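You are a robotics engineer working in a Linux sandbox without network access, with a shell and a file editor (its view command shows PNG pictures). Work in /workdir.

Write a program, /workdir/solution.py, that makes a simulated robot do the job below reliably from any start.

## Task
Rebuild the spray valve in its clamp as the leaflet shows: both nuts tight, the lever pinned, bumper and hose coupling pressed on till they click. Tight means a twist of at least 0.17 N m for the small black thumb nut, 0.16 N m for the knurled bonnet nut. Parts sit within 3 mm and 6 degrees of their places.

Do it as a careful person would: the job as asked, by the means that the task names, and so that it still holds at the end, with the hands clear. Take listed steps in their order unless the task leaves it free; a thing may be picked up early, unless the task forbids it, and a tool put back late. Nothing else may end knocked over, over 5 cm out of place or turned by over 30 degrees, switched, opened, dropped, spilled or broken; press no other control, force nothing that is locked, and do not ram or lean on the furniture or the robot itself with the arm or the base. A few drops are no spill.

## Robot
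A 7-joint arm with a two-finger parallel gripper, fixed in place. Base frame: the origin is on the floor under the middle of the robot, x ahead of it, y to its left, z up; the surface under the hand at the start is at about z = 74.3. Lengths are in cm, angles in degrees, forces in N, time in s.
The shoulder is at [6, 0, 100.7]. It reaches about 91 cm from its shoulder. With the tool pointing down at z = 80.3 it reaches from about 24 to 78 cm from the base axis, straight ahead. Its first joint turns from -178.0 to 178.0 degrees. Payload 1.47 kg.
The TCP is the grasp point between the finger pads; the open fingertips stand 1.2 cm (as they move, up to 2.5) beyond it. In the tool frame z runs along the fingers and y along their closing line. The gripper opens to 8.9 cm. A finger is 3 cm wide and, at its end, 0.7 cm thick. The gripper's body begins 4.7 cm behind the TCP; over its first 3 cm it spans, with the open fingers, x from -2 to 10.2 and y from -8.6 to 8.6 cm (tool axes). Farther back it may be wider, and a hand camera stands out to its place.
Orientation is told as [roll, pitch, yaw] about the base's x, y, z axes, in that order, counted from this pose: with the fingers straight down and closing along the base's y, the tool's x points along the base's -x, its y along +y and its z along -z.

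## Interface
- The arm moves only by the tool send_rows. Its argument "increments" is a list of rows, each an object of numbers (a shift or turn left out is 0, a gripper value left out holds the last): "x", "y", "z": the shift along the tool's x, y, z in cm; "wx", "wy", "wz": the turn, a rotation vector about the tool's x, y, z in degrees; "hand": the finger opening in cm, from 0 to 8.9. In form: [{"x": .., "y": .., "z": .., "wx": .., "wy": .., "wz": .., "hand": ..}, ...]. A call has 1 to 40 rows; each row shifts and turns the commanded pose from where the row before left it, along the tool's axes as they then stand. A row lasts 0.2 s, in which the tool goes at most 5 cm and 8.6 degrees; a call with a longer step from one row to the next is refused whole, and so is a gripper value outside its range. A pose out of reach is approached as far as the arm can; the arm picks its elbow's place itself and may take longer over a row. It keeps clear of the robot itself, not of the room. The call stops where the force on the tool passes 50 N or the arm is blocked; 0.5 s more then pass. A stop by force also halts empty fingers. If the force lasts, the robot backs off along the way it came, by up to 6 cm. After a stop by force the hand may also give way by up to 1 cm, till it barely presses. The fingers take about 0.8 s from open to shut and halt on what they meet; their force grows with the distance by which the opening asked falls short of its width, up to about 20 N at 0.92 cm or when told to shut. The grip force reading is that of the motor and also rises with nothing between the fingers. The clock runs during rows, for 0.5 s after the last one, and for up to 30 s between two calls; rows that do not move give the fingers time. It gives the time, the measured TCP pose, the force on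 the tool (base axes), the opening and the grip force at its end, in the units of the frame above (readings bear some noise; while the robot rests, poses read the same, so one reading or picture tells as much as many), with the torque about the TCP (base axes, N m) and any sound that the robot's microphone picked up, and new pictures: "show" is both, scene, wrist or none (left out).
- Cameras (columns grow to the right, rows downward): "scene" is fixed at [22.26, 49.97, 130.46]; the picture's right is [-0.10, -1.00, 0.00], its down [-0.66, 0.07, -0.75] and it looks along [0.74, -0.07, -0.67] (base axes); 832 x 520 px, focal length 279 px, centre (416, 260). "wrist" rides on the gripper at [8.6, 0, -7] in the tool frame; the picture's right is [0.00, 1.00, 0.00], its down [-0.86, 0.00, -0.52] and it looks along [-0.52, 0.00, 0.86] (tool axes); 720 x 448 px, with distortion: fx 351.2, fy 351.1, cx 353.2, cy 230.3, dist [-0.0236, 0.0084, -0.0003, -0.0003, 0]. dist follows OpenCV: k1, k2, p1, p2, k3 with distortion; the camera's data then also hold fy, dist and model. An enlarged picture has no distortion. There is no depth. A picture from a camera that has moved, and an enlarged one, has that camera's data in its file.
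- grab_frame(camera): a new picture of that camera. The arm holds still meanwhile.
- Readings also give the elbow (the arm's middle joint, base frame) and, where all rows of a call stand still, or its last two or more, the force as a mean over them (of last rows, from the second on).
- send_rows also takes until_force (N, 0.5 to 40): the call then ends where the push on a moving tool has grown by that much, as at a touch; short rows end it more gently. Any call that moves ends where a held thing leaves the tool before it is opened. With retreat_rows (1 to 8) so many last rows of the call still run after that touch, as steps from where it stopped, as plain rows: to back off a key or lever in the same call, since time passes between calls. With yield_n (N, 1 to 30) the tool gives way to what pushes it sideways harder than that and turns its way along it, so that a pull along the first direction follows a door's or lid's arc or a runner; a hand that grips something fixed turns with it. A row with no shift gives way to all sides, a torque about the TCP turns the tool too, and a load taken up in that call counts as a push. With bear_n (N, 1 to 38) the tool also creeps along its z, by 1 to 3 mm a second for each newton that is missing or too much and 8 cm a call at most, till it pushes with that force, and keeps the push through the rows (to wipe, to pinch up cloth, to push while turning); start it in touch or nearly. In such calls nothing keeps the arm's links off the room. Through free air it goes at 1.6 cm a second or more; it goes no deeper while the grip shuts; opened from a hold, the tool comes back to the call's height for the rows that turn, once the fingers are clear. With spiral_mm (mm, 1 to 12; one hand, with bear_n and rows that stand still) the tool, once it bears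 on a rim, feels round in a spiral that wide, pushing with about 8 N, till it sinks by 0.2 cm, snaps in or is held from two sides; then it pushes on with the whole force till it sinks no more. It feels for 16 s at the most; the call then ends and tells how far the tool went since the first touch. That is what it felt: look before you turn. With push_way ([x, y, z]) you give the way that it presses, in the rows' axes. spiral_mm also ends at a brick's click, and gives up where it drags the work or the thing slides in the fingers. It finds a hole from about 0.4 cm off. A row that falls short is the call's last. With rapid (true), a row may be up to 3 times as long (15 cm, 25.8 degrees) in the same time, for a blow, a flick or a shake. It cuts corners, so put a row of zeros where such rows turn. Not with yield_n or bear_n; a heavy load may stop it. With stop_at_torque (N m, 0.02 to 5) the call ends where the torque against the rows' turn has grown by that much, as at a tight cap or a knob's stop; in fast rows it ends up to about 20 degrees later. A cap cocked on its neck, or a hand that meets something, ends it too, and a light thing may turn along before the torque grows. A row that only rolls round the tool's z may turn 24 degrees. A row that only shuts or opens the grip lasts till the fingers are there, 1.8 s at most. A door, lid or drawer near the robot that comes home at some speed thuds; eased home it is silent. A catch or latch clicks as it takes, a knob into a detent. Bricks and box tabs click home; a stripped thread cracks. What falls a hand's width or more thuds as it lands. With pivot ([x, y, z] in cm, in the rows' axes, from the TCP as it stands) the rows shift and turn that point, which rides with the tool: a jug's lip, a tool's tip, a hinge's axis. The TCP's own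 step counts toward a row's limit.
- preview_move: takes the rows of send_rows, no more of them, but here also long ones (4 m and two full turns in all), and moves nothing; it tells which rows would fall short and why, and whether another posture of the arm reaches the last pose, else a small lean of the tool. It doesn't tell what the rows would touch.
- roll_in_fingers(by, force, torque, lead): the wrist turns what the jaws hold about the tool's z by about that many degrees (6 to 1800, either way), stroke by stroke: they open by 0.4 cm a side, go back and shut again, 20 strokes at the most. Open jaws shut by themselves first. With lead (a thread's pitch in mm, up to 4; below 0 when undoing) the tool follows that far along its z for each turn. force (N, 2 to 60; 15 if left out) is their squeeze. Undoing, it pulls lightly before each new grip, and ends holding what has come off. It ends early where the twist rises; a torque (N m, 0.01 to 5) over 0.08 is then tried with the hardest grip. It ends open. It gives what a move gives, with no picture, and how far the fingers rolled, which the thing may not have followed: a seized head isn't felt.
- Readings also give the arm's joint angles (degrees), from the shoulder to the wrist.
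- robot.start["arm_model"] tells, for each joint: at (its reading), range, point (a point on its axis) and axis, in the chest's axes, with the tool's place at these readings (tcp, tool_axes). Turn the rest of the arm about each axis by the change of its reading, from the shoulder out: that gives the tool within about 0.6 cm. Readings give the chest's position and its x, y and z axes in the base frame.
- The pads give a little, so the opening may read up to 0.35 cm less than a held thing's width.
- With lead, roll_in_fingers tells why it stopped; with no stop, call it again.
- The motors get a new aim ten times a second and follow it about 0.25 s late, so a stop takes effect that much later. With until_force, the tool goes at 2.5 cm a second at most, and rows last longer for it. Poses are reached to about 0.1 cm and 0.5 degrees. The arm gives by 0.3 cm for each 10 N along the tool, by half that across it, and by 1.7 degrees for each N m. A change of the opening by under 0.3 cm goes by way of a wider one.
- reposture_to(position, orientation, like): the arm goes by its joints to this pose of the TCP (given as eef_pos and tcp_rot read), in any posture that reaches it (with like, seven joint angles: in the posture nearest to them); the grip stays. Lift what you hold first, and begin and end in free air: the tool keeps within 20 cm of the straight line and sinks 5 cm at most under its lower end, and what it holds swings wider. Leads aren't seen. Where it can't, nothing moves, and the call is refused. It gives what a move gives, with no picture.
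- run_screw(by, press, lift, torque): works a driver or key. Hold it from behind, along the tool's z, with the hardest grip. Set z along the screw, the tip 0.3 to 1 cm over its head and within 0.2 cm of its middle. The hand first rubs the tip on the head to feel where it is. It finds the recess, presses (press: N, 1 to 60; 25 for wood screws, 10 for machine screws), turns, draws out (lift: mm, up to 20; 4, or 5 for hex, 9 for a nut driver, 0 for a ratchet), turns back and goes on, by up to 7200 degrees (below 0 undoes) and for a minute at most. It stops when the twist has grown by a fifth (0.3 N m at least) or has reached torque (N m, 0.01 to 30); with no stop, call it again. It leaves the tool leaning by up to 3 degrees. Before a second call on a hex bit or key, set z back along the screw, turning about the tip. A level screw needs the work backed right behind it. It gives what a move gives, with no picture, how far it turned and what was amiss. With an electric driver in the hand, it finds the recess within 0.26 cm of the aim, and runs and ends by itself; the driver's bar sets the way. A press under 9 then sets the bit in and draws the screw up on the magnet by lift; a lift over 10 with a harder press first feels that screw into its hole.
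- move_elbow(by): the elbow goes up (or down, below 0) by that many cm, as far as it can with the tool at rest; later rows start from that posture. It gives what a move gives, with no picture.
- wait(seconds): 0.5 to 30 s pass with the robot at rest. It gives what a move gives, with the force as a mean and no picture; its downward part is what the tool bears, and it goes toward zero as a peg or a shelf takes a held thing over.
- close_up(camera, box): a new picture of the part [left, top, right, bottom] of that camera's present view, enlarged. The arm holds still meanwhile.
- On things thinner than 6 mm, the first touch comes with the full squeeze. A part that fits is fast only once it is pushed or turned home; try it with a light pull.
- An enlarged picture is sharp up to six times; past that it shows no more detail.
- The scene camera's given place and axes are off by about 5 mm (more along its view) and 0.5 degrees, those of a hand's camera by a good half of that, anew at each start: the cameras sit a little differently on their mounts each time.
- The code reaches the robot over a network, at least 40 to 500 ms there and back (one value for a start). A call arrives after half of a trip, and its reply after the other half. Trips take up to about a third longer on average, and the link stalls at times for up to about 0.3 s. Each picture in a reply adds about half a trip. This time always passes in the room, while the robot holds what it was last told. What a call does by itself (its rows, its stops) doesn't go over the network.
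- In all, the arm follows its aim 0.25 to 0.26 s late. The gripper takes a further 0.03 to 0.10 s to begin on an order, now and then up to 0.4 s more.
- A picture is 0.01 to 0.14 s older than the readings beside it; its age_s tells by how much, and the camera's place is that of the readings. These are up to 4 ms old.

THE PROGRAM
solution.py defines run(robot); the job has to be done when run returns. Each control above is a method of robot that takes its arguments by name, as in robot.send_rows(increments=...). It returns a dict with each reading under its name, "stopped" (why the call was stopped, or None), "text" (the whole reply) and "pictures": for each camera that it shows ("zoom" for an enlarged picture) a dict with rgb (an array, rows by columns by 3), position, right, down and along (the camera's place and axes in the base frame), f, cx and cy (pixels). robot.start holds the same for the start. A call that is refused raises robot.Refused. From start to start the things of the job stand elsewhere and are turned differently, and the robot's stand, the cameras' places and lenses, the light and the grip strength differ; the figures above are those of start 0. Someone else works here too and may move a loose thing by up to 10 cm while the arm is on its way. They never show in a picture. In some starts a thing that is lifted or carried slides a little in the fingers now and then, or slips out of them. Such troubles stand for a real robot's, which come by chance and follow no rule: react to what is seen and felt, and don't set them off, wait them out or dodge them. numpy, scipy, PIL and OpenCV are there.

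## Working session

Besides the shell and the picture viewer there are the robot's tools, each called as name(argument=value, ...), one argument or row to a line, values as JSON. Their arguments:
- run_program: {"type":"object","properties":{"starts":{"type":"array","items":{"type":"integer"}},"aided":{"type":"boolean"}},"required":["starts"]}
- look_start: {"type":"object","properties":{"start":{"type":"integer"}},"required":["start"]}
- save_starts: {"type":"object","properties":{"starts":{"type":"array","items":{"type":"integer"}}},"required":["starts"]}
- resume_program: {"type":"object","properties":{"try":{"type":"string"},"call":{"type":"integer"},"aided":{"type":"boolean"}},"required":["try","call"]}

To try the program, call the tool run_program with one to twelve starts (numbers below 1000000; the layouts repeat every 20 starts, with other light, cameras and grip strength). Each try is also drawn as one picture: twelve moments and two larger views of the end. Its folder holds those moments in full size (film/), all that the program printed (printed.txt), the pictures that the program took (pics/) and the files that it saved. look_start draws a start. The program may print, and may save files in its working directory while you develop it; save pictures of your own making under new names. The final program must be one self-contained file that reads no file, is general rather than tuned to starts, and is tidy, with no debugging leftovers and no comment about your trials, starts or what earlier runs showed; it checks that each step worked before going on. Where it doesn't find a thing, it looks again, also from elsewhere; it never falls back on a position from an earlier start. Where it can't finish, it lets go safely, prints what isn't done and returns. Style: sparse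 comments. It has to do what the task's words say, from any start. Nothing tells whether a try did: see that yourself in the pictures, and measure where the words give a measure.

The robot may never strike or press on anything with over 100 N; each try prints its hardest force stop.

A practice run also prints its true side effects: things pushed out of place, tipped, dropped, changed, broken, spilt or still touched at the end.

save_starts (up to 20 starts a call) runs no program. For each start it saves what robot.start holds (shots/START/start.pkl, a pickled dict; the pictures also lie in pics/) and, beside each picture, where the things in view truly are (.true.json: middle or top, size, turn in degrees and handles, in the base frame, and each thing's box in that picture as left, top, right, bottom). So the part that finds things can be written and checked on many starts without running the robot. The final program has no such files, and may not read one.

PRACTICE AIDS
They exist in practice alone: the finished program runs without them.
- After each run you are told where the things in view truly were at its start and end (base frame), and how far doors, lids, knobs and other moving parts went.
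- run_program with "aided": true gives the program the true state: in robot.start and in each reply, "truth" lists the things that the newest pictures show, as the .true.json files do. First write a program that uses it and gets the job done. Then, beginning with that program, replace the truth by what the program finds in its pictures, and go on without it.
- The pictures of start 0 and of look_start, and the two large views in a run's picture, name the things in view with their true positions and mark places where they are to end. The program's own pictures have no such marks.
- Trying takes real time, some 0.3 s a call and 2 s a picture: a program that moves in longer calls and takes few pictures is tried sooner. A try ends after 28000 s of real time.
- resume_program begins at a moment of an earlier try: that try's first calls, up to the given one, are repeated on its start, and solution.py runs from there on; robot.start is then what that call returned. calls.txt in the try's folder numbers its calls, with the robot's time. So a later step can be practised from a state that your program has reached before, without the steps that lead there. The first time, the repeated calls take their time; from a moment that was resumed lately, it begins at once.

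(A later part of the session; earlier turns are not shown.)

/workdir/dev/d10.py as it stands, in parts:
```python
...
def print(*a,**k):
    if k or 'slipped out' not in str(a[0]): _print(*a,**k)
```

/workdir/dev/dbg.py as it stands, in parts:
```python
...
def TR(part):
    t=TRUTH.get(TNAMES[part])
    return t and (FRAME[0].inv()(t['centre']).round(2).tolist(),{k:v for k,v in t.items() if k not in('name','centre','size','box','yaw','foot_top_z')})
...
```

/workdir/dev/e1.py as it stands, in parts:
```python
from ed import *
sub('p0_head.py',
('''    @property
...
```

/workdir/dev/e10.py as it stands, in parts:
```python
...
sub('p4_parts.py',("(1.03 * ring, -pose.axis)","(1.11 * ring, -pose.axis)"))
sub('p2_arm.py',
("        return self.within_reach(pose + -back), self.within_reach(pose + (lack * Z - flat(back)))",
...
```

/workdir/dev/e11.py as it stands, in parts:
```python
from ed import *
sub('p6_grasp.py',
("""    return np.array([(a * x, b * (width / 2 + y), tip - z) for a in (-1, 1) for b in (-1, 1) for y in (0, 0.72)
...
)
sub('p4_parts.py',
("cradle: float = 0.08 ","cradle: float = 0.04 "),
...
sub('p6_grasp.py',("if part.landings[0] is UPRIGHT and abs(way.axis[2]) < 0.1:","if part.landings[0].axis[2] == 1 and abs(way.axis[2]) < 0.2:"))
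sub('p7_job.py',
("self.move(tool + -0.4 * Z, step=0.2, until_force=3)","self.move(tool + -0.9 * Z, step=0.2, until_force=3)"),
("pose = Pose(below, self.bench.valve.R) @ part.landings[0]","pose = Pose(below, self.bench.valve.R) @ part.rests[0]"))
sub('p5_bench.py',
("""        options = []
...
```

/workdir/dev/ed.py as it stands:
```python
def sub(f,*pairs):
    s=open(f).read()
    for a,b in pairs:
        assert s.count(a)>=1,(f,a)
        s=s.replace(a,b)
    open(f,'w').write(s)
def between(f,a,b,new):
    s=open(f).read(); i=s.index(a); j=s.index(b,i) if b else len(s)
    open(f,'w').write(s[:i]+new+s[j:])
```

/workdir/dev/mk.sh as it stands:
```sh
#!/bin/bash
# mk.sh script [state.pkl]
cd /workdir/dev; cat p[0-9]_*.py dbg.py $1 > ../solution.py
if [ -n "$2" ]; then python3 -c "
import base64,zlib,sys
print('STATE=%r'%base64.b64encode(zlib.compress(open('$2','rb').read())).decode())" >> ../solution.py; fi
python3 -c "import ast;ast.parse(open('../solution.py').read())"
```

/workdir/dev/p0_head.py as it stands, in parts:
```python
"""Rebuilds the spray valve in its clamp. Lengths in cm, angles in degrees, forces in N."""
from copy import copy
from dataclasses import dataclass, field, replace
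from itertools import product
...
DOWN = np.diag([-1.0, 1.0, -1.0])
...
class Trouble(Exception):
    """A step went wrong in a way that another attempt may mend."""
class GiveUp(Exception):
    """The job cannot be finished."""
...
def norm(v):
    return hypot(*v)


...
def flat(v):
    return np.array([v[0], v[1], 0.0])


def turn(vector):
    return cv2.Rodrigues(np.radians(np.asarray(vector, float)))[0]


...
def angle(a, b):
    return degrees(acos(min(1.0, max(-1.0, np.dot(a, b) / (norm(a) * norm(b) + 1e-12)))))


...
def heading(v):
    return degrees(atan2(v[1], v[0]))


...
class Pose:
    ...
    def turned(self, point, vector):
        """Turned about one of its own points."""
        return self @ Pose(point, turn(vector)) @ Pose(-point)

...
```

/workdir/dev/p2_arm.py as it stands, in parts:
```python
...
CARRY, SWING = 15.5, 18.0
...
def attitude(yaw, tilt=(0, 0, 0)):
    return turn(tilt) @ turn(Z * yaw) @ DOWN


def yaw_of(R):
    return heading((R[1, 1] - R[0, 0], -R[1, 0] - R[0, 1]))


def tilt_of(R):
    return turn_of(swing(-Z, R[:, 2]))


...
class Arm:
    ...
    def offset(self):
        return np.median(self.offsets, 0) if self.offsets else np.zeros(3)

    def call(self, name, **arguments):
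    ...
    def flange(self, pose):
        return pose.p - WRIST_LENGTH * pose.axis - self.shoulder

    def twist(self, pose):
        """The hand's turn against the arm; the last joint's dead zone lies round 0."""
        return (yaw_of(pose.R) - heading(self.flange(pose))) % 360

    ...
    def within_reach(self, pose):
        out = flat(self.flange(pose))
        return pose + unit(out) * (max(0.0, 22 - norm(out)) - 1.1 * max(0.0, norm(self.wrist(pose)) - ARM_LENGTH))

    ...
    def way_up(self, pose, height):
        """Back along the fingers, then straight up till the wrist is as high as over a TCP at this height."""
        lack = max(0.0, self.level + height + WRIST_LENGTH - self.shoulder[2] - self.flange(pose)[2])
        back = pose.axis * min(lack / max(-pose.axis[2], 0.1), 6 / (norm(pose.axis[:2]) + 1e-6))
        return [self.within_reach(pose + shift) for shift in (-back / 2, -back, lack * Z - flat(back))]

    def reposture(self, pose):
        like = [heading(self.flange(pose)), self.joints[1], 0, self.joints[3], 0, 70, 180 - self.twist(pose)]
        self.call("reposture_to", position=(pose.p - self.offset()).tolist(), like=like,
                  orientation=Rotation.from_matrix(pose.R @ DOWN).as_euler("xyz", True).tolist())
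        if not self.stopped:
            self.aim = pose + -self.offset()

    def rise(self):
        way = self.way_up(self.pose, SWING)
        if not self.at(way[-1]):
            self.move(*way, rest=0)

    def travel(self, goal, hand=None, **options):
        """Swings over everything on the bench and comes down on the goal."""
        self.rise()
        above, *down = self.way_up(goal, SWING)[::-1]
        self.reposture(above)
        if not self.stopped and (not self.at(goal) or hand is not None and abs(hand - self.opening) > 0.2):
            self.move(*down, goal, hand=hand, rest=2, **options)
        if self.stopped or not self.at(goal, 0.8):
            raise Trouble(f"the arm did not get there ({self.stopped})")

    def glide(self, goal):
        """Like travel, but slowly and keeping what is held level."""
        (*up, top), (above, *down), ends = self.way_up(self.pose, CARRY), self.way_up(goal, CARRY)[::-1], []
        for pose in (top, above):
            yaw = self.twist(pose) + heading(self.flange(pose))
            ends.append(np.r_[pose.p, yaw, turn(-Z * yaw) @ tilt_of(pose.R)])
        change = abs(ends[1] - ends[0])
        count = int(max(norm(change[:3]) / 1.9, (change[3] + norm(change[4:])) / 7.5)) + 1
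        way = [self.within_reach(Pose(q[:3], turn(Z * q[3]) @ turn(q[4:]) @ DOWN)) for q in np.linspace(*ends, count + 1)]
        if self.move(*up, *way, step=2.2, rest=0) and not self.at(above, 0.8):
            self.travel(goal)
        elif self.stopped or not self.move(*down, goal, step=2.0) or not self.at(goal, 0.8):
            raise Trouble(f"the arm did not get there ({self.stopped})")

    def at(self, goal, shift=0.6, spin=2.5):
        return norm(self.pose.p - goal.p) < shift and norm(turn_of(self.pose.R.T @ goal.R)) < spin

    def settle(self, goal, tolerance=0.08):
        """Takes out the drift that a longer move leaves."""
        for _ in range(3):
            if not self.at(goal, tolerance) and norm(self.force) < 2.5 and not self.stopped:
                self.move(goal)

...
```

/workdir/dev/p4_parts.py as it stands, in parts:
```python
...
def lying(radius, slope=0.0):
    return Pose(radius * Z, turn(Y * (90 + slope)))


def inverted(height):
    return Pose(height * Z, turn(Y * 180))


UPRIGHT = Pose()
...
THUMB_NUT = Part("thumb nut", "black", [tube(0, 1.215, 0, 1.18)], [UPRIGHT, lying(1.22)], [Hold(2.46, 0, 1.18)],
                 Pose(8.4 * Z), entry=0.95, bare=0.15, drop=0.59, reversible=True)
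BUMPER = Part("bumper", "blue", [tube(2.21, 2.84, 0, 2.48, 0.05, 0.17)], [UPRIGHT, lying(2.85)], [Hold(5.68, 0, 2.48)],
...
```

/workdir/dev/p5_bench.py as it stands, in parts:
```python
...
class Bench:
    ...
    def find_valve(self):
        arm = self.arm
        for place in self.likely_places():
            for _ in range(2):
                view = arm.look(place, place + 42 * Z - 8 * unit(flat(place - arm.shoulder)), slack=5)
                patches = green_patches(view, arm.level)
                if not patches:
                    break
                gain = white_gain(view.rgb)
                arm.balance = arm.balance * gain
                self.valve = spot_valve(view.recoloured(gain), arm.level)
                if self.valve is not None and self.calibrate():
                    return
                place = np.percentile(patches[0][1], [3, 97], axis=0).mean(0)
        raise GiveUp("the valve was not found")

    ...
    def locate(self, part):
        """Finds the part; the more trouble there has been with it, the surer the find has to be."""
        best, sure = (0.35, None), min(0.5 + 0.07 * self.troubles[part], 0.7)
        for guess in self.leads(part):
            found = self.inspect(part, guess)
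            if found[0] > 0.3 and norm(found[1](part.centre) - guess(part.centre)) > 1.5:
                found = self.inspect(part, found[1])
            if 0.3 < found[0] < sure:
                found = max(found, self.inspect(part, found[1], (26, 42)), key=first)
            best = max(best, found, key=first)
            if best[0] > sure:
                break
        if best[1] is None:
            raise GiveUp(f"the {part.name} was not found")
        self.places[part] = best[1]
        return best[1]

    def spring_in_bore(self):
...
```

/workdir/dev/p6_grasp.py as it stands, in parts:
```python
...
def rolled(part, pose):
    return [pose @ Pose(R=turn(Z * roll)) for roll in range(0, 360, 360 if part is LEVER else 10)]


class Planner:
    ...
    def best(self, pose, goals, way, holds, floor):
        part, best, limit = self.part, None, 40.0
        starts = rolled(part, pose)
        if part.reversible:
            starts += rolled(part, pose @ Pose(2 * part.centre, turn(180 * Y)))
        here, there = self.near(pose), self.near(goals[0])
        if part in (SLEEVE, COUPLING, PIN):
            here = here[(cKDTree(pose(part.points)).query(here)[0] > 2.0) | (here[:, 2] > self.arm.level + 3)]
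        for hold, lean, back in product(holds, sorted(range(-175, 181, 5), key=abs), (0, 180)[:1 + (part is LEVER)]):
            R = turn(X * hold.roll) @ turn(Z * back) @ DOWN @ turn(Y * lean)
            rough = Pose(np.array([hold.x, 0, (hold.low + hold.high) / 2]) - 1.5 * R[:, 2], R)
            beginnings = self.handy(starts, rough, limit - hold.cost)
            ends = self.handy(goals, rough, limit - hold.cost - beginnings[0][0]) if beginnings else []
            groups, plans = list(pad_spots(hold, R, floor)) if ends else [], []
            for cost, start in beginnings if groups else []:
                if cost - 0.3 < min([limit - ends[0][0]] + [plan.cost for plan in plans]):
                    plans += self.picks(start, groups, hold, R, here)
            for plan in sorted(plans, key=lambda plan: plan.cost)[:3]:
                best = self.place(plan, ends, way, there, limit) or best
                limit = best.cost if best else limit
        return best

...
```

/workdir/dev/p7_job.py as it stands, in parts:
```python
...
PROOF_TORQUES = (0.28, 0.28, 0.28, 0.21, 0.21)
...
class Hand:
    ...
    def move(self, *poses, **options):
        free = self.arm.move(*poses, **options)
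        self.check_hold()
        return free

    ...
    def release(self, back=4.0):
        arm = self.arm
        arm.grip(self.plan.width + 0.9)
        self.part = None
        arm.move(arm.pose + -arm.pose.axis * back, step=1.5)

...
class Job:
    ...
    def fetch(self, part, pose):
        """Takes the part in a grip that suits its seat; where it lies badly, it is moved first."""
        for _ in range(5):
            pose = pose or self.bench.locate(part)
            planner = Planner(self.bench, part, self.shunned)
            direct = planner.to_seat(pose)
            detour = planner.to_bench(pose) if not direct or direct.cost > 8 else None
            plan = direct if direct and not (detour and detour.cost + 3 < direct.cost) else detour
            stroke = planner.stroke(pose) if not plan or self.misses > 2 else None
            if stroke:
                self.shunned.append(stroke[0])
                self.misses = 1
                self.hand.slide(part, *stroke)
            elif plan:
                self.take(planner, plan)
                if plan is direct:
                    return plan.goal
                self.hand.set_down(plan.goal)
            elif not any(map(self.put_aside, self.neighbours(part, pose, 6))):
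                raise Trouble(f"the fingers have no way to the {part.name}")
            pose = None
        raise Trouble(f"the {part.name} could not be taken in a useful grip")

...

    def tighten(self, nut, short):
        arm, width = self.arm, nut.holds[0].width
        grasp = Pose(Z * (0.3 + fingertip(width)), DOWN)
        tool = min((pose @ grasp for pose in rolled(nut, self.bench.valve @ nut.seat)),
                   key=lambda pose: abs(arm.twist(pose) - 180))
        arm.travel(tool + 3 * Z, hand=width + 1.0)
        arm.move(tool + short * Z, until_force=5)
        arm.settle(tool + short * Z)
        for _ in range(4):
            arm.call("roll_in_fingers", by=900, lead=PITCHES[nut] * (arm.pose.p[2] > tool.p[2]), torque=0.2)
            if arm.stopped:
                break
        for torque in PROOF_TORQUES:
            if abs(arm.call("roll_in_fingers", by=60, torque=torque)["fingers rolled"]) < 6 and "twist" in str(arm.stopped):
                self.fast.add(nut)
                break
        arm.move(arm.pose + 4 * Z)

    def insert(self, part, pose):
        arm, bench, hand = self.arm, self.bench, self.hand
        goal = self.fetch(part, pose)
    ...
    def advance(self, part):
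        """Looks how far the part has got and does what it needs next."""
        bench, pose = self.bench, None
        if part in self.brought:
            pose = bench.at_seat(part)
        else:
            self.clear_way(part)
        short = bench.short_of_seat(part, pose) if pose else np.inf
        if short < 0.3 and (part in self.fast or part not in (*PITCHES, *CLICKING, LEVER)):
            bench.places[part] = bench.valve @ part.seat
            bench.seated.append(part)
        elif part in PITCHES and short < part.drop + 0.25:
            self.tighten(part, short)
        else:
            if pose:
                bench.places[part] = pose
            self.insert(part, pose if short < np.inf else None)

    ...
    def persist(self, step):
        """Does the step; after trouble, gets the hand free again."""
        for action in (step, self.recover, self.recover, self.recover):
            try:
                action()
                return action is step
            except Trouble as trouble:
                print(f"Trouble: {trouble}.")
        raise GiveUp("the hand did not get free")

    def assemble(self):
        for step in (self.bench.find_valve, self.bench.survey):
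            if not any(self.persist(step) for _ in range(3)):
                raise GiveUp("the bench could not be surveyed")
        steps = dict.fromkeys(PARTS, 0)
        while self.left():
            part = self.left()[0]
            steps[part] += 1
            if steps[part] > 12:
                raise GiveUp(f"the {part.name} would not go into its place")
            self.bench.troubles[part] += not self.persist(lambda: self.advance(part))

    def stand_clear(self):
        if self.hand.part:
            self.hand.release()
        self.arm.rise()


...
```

```bash
cd /workdir/dev; rm -rf bak3; mkdir bak3; cp p[0-9]_*.py bak3/; python3 - <<'E'
from ed import *
sub('p4_parts.py',("entry=0.95, bare=0.15, drop=0.59, reversible=True)","entry=0.95, bare=0.15, drop=0.59, landings=[UPRIGHT, lying(1.22), inverted(1.18)])"))
sub('p5_bench.py',("""        best, sure = (0.35, None), min(0.5 + 0.07 * self.troubles[part], 0.7)
""","""        best, sure, last = (0.35, None), min(0.5 + 0.07 * self.troubles[part], 0.7), self.places.get(part)
"""),("""        if best[1] is None:
            raise GiveUp(f"the {part.name} was not found")
        self.places[part] = best[1]
        return best[1]
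""","""        pose = best[1]
        if pose is None:
            raise GiveUp(f"the {part.name} was not found")
        if part is THUMB_NUT and last and pose.axis @ last.axis < -0.5:
            pose = pose.turned(part.centre, 180 * X)    # its ends look alike
        self.places[part] = pose
        return pose
"""))
sub('p6_grasp.py',("""        starts = rolled(part, pose)
        if part.reversible:
            starts += rolled(part, pose @ Pose(2 * part.centre, turn(180 * Y)))
""","""        starts = rolled(part, pose)
        if part.reversible:
            starts += rolled(part, pose.turned(part.centre, 180 * Y))
            starts = [start for start in starts if start.axis @ self.bench.valve.R @ part.seat.axis > -0.5]
"""))
between('p2_arm.py','    def reposture(self, pose):','    def rise(self):','''    def reposture(self, pose):
        """Goes by the joints, if it can into the usual posture; tells whether there was a way."""
        usual = [heading(self.flange(pose)), 20, 0, 95, 0, 70, 180 - self.twist(pose)]
        for posture in ({"like": usual}, {}):
            with suppress(Trouble):
                self.call("reposture_to", position=(pose.p - self.offset()).tolist(), **posture,
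                          orientation=Rotation.from_matrix(pose.R @ DOWN).as_euler("xyz", True).tolist())
                if not self.stopped:
                    self.aim = pose + -self.offset()
                return True
        return False

    def upright(self, pose):
        return self.within_reach(Pose(flat(pose.p) + (self.level + SWING + 3) * Z, attitude(yaw_of(pose.R))))

''')
between('p2_arm.py','    def travel(self, goal','    def at(self','''    def travel(self, goal, hand=None, **options):
        """Swings over everything on the bench and comes down on the goal."""
        self.rise()
        above, *down = self.way_up(goal, SWING)[::-1]
        if not self.reposture(above):
            self.move(self.upright(self.pose), step=2.0)
            if not self.reposture(self.upright(goal)):
                raise Trouble("the arm found no way there")
            down.insert(0, above)
        if not self.stopped and (not self.at(goal) or hand is not None and abs(hand - self.opening) > 0.2):
            self.move(*down, goal, hand=hand, rest=2, **options)
        if self.stopped or not self.at(goal, 0.8):
            raise Trouble(f"the arm did not get there ({self.stopped})")

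    def glide(self, goal):
        """Like travel, but slowly and keeping what is held level, unless the hand leans far."""
        if max(angle(pose.axis, -Z) for pose in (self.pose, goal)) > 35:
            return self.travel(goal, step=2.0)
        (*up, top), (above, *down), ends = self.way_up(self.pose, CARRY), self.way_up(goal, CARRY)[::-1], []
        for pose in (top, above):
            yaw = self.twist(pose) + heading(self.flange(pose))
            ends.append(np.r_[pose.p, yaw, turn(-Z * yaw) @ tilt_of(pose.R)])
        change = abs(ends[1] - ends[0])
        count = int(max(norm(change[:3]) / 1.9, (change[3] + norm(change[4:])) / 7.5)) + 1
        way = [self.within_reach(Pose(q[:3], turn(Z * q[3]) @ turn(q[4:]) @ DOWN))
               for q in np.linspace(*ends, count + 1)]
        if self.move(*up, *way, step=2.2, rest=0) and not self.at(above, 0.8):
            self.travel(goal, step=2.0)
        elif self.stopped or not self.move(*down, goal, step=2.0) or not self.at(goal, 0.8):
            raise Trouble(f"the arm did not get there ({self.stopped})")

''')
sub('p0_head.py',("from copy import copy\n","from contextlib import suppress\nfrom copy import copy\n"))
sub('p7_job.py',("""    def tighten(self, nut, short):
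""","""    def tighten(self, nut, short):
        \"\"\"Turns the nut down and proves its twist; tells whether its thread took.\"\"\"
"""),("""            if arm.stopped:
                break
        for torque in PROOF_TORQUES:
""","""            if arm.stopped:
                break
        took = bool(arm.stopped)
        for torque in PROOF_TORQUES * took:
"""),("""        arm.move(arm.pose + 4 * Z)

""","""        arm.move(arm.pose + 4 * Z)
        return took

"""),("""            self.tighten(part, short)
""","""            if not self.tighten(part, short):
                bench.places[part] = pose.turned(part.centre, 180 * X)
                self.insert(part, bench.places[part])
"""),("""            except Trouble as trouble:
                print(f"Trouble: {trouble}.")
""","""            except (Trouble, ArithmeticError, LookupError, ValueError, cv2.error) as trouble:
                print(f"Trouble: {trouble}.")
"""),("steps[part] > 12","steps[part] > 20"),("""        if self.hand.part:
            self.hand.release()
        self.arm.rise()
""","""        arm = self.arm
        if self.hand.part:
            arm.move(Pose(flat(arm.pose.p) + arm.level * Z, arm.pose.R), step=0.5, until_force=4)
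            self.hand.release()
        arm.rise()
"""),("for _ in range(5):\n            pose = pose or","for _ in range(6):\n            pose = pose or"))
E
grep -n "tilts" /workdir/runs/031_*/log.txt | sed -E 's/.*plan ([a-z ]+) cost.*tilts ([0-9]+) ([0-9]+).*/\1 \2 \3/' | awk '{m=$(NF-1)>$NF?$(NF-1):$NF; if (m>=30) print}' | sort | uniq -c
```

```text
      1 coupling 36 55
      1 gasket 20 35
      1 lever 30 20
      1 lever 52 49
      1 spring 30 30
```

```bash
cd /workdir/dev; python3 - <<'E'
from ed import *
between('p2_arm.py','    def rise(self):','        above, *down = self.way_up(goal, SWING)','''    def rise(self):
        way = self.way_up(self.pose, SWING)
        if not self.at(way[-1]) and not self.move(*way, rest=0):
            raise Trouble(f"the arm did not get up ({self.stopped})")

    def travel(self, goal, hand=None, **options):
        """Swings over everything on the bench and comes down on the goal."""
        self.rise()
''')
E
cat d0.py; ./mk.sh d0.py ../runs/038_start509/state_157_dropthumbnut.pkl
```

```text
(no output)
```

resume_program(
  try="038_start509",
  call=157,
  aided=true,
)

```text
start 509: the program ran to its end; ended at 1283 s after 320 calls; force stops 0; side effects: none; picture: runs/039_start509/film.png
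truly, at the start (base frame, cm): face gasket middle [46.5, 33.2, 75.0], turned -51.0 degrees; spray face middle [41.5, 16.7, 74.4], turned 102.0 degrees; valve spring middle [55.7, 33.2, 75.2], turned 165.0 degrees; valve stem middle [67.0, 39.5, 75.7], turned -15.0 degrees; grip sleeve middle [74.5, 8.0, 75.6], turned 45.0 degrees; squeeze lever middle [85.3, 9.1, 74.6], turned 100.0 degrees; pivot pin middle [65.1, 10.6, 76.1], turned -45.0 degrees; small black thumb nut middle [58.0, 28.2, 74.9], turned 120.0 degrees; rubber bumper middle [69.4, 16.9, 75.5], turned -52.0 degrees; knurled bonnet nut middle [51.2, 40.8, 75.0], turned 33.0 degrees; hose coupling middle [69.9, 2.1, 75.5], turned -135.0 degrees
truly, at the end (base frame, cm): face gasket middle [59.7, 34.9, 81.6], turned -65.0 degrees; spray face middle [42.5, 17.0, 74.4], turned 105.0 degrees; valve stem middle [66.7, 27.9, 81.3], turned -54.0 degrees; grip sleeve middle [70.7, 23.9, 78.8], turned 45.0 degrees; squeeze lever middle [67.6, 27.0, 83.2], turned -45.0 degrees; pivot pin middle [63.4, 31.0, 83.3], turned -45.0 degrees; small black thumb nut middle [59.7, 34.9, 83.3], turned 60.0 degrees; rubber bumper middle [59.7, 34.9, 81.6], turned -39.0 degrees; knurled bonnet nut middle [66.8, 27.9, 81.0], turned 29.0 degrees; hose coupling middle [74.3, 20.3, 78.8], turned 42.0 degrees; spray valve leaflet middle [86.0, 44.9, 87.3], turned -42.0 degrees
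The valve is rebuilt.
```

```bash
cd /workdir; cat runs/038_start509/printed.txt | cut -c1-200; grep -E "# .*(face)" runs/038_start509/log.txt | sed -e 's/  */ /g' | cut -c1-200 | tail -12; echo; grep -E "# .*thumb|TROUBLE" runs/039_start509/log.txt | sed -e 's/  */ /g' | cut -c1-200 | tail -32
```

```text
FAILED thumb nut too many steps ([0.14, 0.04, 9.13], {'tilt': 180})
FAILED coupling the coupling was not found ([46.77, 17.15, 1.03], {'tilt': 90})
Trouble: the arm did not get there (None).
FAILED pin gone ([19.1, 4.25, -73.67], {'tilt': 96})
The valve is rebuilt.
 # plan spray face cost 2.6 at [ -0.05 -25.74 -0.3 ] ax [0. 0. 1.] tilts 5 5 grasp [-0.03 0. 2.62] way [0. 0. 0.]
 # pick spray face q1.00 L10.8 [0.01 0.03 0.02] [0. 0. 0.] true-fit [-0.09 0.1 -0.08] {'tilt': 0}
 # DROP spray face [ 0.1 -24.8 12.1]
 # TROUBLE the spray face slipped out
 # at_seat spray face 0.00/0 0.00/0 0.00/0 0.00/0 0.00/0 None None true [ -1.11 -25.34 -7.89] 0
 # inspect spray face guess [ 0.2 -24.8 0.6] s0.65 [ -1.21 -25.35 0.2 ] tilt 0 true [ -1.11 -25.34 0.09] 0
 # plan spray face cost 2.5 at [ -1.21 -25.36 -0.25] ax [-0. 0.01 1. ] tilts 5 5 grasp [-0.03 0. 2.62] way [0. 0. 0.]
 # pick spray face q1.00 L10.8 [ 0.04 0.02 -0.05] [0. 0. 0.] true-fit [-0.09 0.07 -0.06] {'tilt': 0}
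 # measure spray face q1.00 L10.8 [-0. -0.01 -0.01] [0. 0. 0.] true-fit [-0.13 0.06 0. ] {'tilt': 0}
 # measure spray face q1.00 L10.8 [-0.01 -0.01 -0.01] [-0. 0.2 0. ] true-fit [-0.13 0.06 -0. ] {'tilt': 0}
 # short spray face 0.01 side [-0.03 -0.06] F [-1. -0.3 -0.1]
 # at_seat spray face 1.00/22 0.53/19 0.42/20 0.27/16 0.34/10 [-0.03 0.02 -0.01] [-0.2 0.1 -0. ] true [0.07 0.11 0.01] 0

 # == thumb nut
 # inspect thumb nut guess [ 0.2 -0.4 0.6] s0.00 None None true [-2.07 -8.08 0.59] 0
 # inspect thumb nut guess [-2.2 -8.1 0.8] s0.55 [-2.26 -8.14 0.59] tilt 0 true [-2.07 -8.08 0.59] 0
 # plan thumb nut cost 1.3 at [-2.26 -8.14 0. ] ax [ 0. -0. 1.] tilts 0 0 grasp [-0.96 0. 2.64] way [0. 0. 0.]
 # pick thumb nut q0.73 L13.2 [ 0.05 -0.03 0.01] [0. 0. 0.] true-fit [ 0.15 0.01 -0.01] {'tilt': 0}
 # measure thumb nut q0.87 L9.1 [ 0.05 -0.01 -0. ] [0. 0. 0.] true-fit [-0.18 0.02 0.02] {'tilt': 0}
 # measure thumb nut q0.90 L9.3 [ 0.1 -0.01 -0.04] [ 0. 0.3 -0. ] true-fit [-0.23 0.02 0.06] {'tilt': 0}
 # short thumb nut 0.58 side [-0.07 0.01] F [ 0. -0.2 -0.8]
 # at_seat thumb nut 0.75/26 0.75/26 0.77/26 [ 0.02 -0.01 0.62] [-1.1 -2.4 0. ] true [0.14 0.04 0.6 ] 0
 # at_seat thumb nut 0.75/26 0.74/26 0.75/26 [-0.02 0.01 -0.01] [ 0.4 -2.2 0. ] true [ 0.14 0.04 -0. ] 0
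```

```bash
cd /workdir; ls runs | grep -E "^03[13]"; for r in runs/031*; do echo $r $(grep -c TROUBLE $r/log.txt) $(ls $r | grep -E "thumb|lever" | tr '\n' ' '); done; cat > dev/d11.py <<'E'
_asm0=Job.assemble
def _asm(self):
    b=self.bench; b.places[THUMB_NUT]=b.places[THUMB_NUT].turned(THUMB_NUT.centre,180*X)
    for k in range(12):
        if THUMB_NUT in b.seated: break
        b.troubles[THUMB_NUT]+=not self.persist(lambda:self.advance(THUMB_NUT))
    print(k,TR(THUMB_NUT))
Job.assemble=_asm
E
```

```text
031_start10
031_start13
031_start15
031_start16
031_start17
031_start18
031_start19
031_start4
033_start106
033_start129
runs/031_start10 3 state_119_thumbnut.pkl state_374_lever.pkl
runs/031_start13 0 state_109_thumbnut.pkl state_425_lever.pkl
runs/031_start15 2 state_123_thumbnut.pkl state_340_lever.pkl
runs/031_start16 2 state_106_thumbnut.pkl state_344_lever.pkl
runs/031_start17 2 state_102_thumbnut.pkl state_492_lever.pkl
runs/031_start18 0 state_114_thumbnut.pkl state_355_lever.pkl
runs/031_start19 3 state_112_thumbnut.pkl state_371_lever.pkl
runs/031_start4 0 state_100_thumbnut.pkl state_312_lever.pkl
```

```bash
cd /workdir/dev; ./mk.sh d11.py ../runs/031_start4/state_100_thumbnut.pkl
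```

```text
(no output)
```

resume_program(
  try="031_start4",
  call=100,
  aided=true,
)

```text
start 4: the program ran to its end; ended at 829 s after 130 calls; force stops 0; side effects: none; picture: runs/040_start4/film.png
truly, at the start (base frame, cm): face gasket middle [45.2, 42.7, 74.5], turned -53.0 degrees; spray face middle [58.4, 19.1, 74.7], turned -39.0 degrees; valve spring middle [58.6, 45.3, 75.2], turned 82.0 degrees; valve stem middle [64.4, 22.2, 75.7], turned 6.0 degrees; grip sleeve middle [71.0, 11.6, 75.6], turned 45.0 degrees; squeeze lever middle [74.1, 18.7, 74.9], turned 103.0 degrees; pivot pin middle [61.6, 14.1, 76.1], turned -45.0 degrees; small black thumb nut middle [46.4, 34.2, 74.9], turned -13.0 degrees; rubber bumper middle [53.1, 30.3, 75.5], turned 17.0 degrees; knurled bonnet nut middle [44.4, 16.6, 74.7], turned 148.0 degrees; hose coupling middle [66.4, 5.7, 75.5], turned -135.0 degrees
truly, at the end (base frame, cm): face gasket middle [56.2, 38.5, 81.5], turned 152.0 degrees; spray face middle [56.2, 38.5, 82.2], turned 179.0 degrees; valve spring middle [58.6, 45.3, 75.2], turned 82.0 degrees; valve stem middle [64.4, 22.2, 75.7], turned 6.0 degrees; grip sleeve middle [71.0, 11.6, 75.6], turned 45.0 degrees; squeeze lever middle [74.1, 18.7, 74.9], turned 103.0 degrees; pivot pin middle [61.6, 14.1, 76.1], turned -45.0 degrees; small black thumb nut middle [56.1, 38.5, 83.3], turned -71.0 degrees; rubber bumper middle [53.1, 30.3, 75.5], turned 17.0 degrees; knurled bonnet nut middle [44.4, 16.6, 74.7], turned 148.0 degrees; hose coupling middle [66.4, 5.7, 75.5], turned -135.0 degrees; spray valve leaflet middle [85.2, 49.3, 87.3], turned -47.0 degrees
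4 ([0.0, -0.12, 9.13], {'tilt': 0})
The valve is rebuilt.
```

```bash
cd /workdir; r=$(ls runs | tail -1); grep -E "# (at_seat|inspect|plan|short).*thumb|TROUBLE| roll " runs/$r/log.txt | sed -e 's/  */ /g' -e 's/ grasp.*//' | cut -c1-150 | tail -40
```

```text
 # inspect thumb nut guess [-3.8 -9.9 0.6] s0.84 [-3.9 -9.92 0.59] tilt 0 true [ -3.82 -10.02 0.59] 0
 # plan thumb nut cost 8.5 at [-3.9 -9.92 1.18] ax [ 0. -0. -1.] tilts 60 30
 # inspect thumb nut guess [ 11.9 -14. 1.2] s0.79 [ 11.93 -13.85 1.22] tilt 90 true [ 12.01 -13.99 1.19] 90
 # plan thumb nut cost 9.0 at [ 12.5 -14.01 1.22] ax [-0.96 0.26 -0. ] tilts 30 60
 # short thumb nut 0.88 side [0. 0.02] F [-0.4 -1.6 -0.1]
 # short thumb nut 0.9 side [0.09 0.02] F [-0.1 -1.1 -0.3]
 # short thumb nut 0.86 side [-0.06 0.03] F [ 0.1 -0.4 0.8]
 # short thumb nut 0.81 side [ 0.06 -0.01] F [-0.6 -1. -2.5]
 # short thumb nut 0.3 side [-0.04 -0.05] F [-0.6 -0.2 0.6]
 # at_seat thumb nut 0.65/26 0.67/26 0.66/26 [-0.04 -0.01 0.03] [-1.8 0.1 0. ] true [ 0. -0.12 -0. ] 180
162 353.0 roll {by: 900, lead: 0.0, torque: 0.2} [-0.04 -0.11 11.35] -100.7 [-0.3 0.1] F [-0.4 -0.4 0.5] Mz 0.04 w 3.78 0.1 [30, 38, 9, 82, -7, 61, 7]
163 414.8 roll {by: 900, lead: 1.0, torque: 0.2} [ 0.07 -0.04 11.38] -101.1 [-0.3 0.1] F [-0.6 0.2 0.6] Mz -0.02 w 3.82 0.1 [29, 38, 11, 82, -8, 61, 8
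164 474.6 roll {by: 900, lead: 1.0, torque: 0.2} [ 0.06 0.07 11.54] -102.1 [-0.7 -0.7] F [ 0.2 -0.4 0.9] Mz 0.0 w 3.74 0.1 [30, 39, 11, 81, -9, 62, 10
165 534.8 roll {by: 900, lead: 1.0, torque: 0.2} [ 0.01 0.04 11.7 ] -102.2 [-1. -1.4] F [-0.4 0.4 0.2] Mz 0.01 w 3.74 0.0 [30, 39, 11, 80, -9, 63, 10]
 # plan thumb nut cost 12.9 at [-0.04 0.01 9.61] ax [-0. -0.03 -1. ] tilts 58 30
 # inspect thumb nut guess [ 11.9 -14. 1.2] s0.68 [ 11.97 -13.66 1.22] tilt 90 true [ 12.08 -13.78 1.29] 90
 # plan thumb nut cost 9.0 at [ 12.54 -13.82 1.22] ax [-0.96 0.27 -0. ] tilts 30 60
 # short thumb nut 0.64 side [ 0.04 -0. ] F [-0.1 0.1 0.2]
 # at_seat thumb nut 0.60/26 0.64/26 0.63/26 [-0. 0.01 0.63] [-0.7 -0.4 -0. ] true [ 0. -0.12 0.6 ] 0
215 695.5 roll {by: 900, lead: 1.0, torque: 0.2} [-0.03 -0.03 11.48] -100.0 [-0.4 -0.6] F [-0.3 0.6 -0.5] Mz 0.02 w 3.75 0.0 [31, 38, 9, 82, -7, 61, 7
216 756.8 roll {by: 900, lead: 1.0, torque: 0.2} [ 0. -0.03 11.24] -100.4 [-0.2 -0.6] F [-0. -0.7 -0.2] Mz 0.02 w 3.75 0.1 [29, 38, 11, 82, -9, 61, 8]
217 784.0 roll {by: 900, lead: 1.0, torque: 0.2} [-0.01 0. 11.15] 118.1 [-0.4 -0.3] F [-0.8 -0.1 0.6] Mz -0.01 w 3.75 0.2 [48, 39, -14, 82, 10, 61, 13
218 806.8 roll {by: 60, torque: 0.28} [ 0.04 -0.02 11.14] 143.2 [-0.6 -0.1] F [-0.1 -1.1 -0.3] Mz 0.0 w 3.75 0.1 [44, 39, -9, 82, 7, 61, 116] the twis
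219 818.5 roll {by: 60, torque: 0.28} [ 0.01 -0.01 11.15] 138.9 [-0.5 -0.1] F [-0.6 -0.3 -0.5] Mz 0.06 w 3.75 0.0 [45, 39, -10, 82, 7, 61, 120] the tw
 # at_seat thumb nut 0.78/26 0.79/26 0.78/26 [0. 0.01 0.04] [-0.6 -2. -0. ] true [ 0. -0.12 -0. ] 0
```

```bash
cd /workdir/dev; ./mk.sh d0.py
```

```text
(no output)
```

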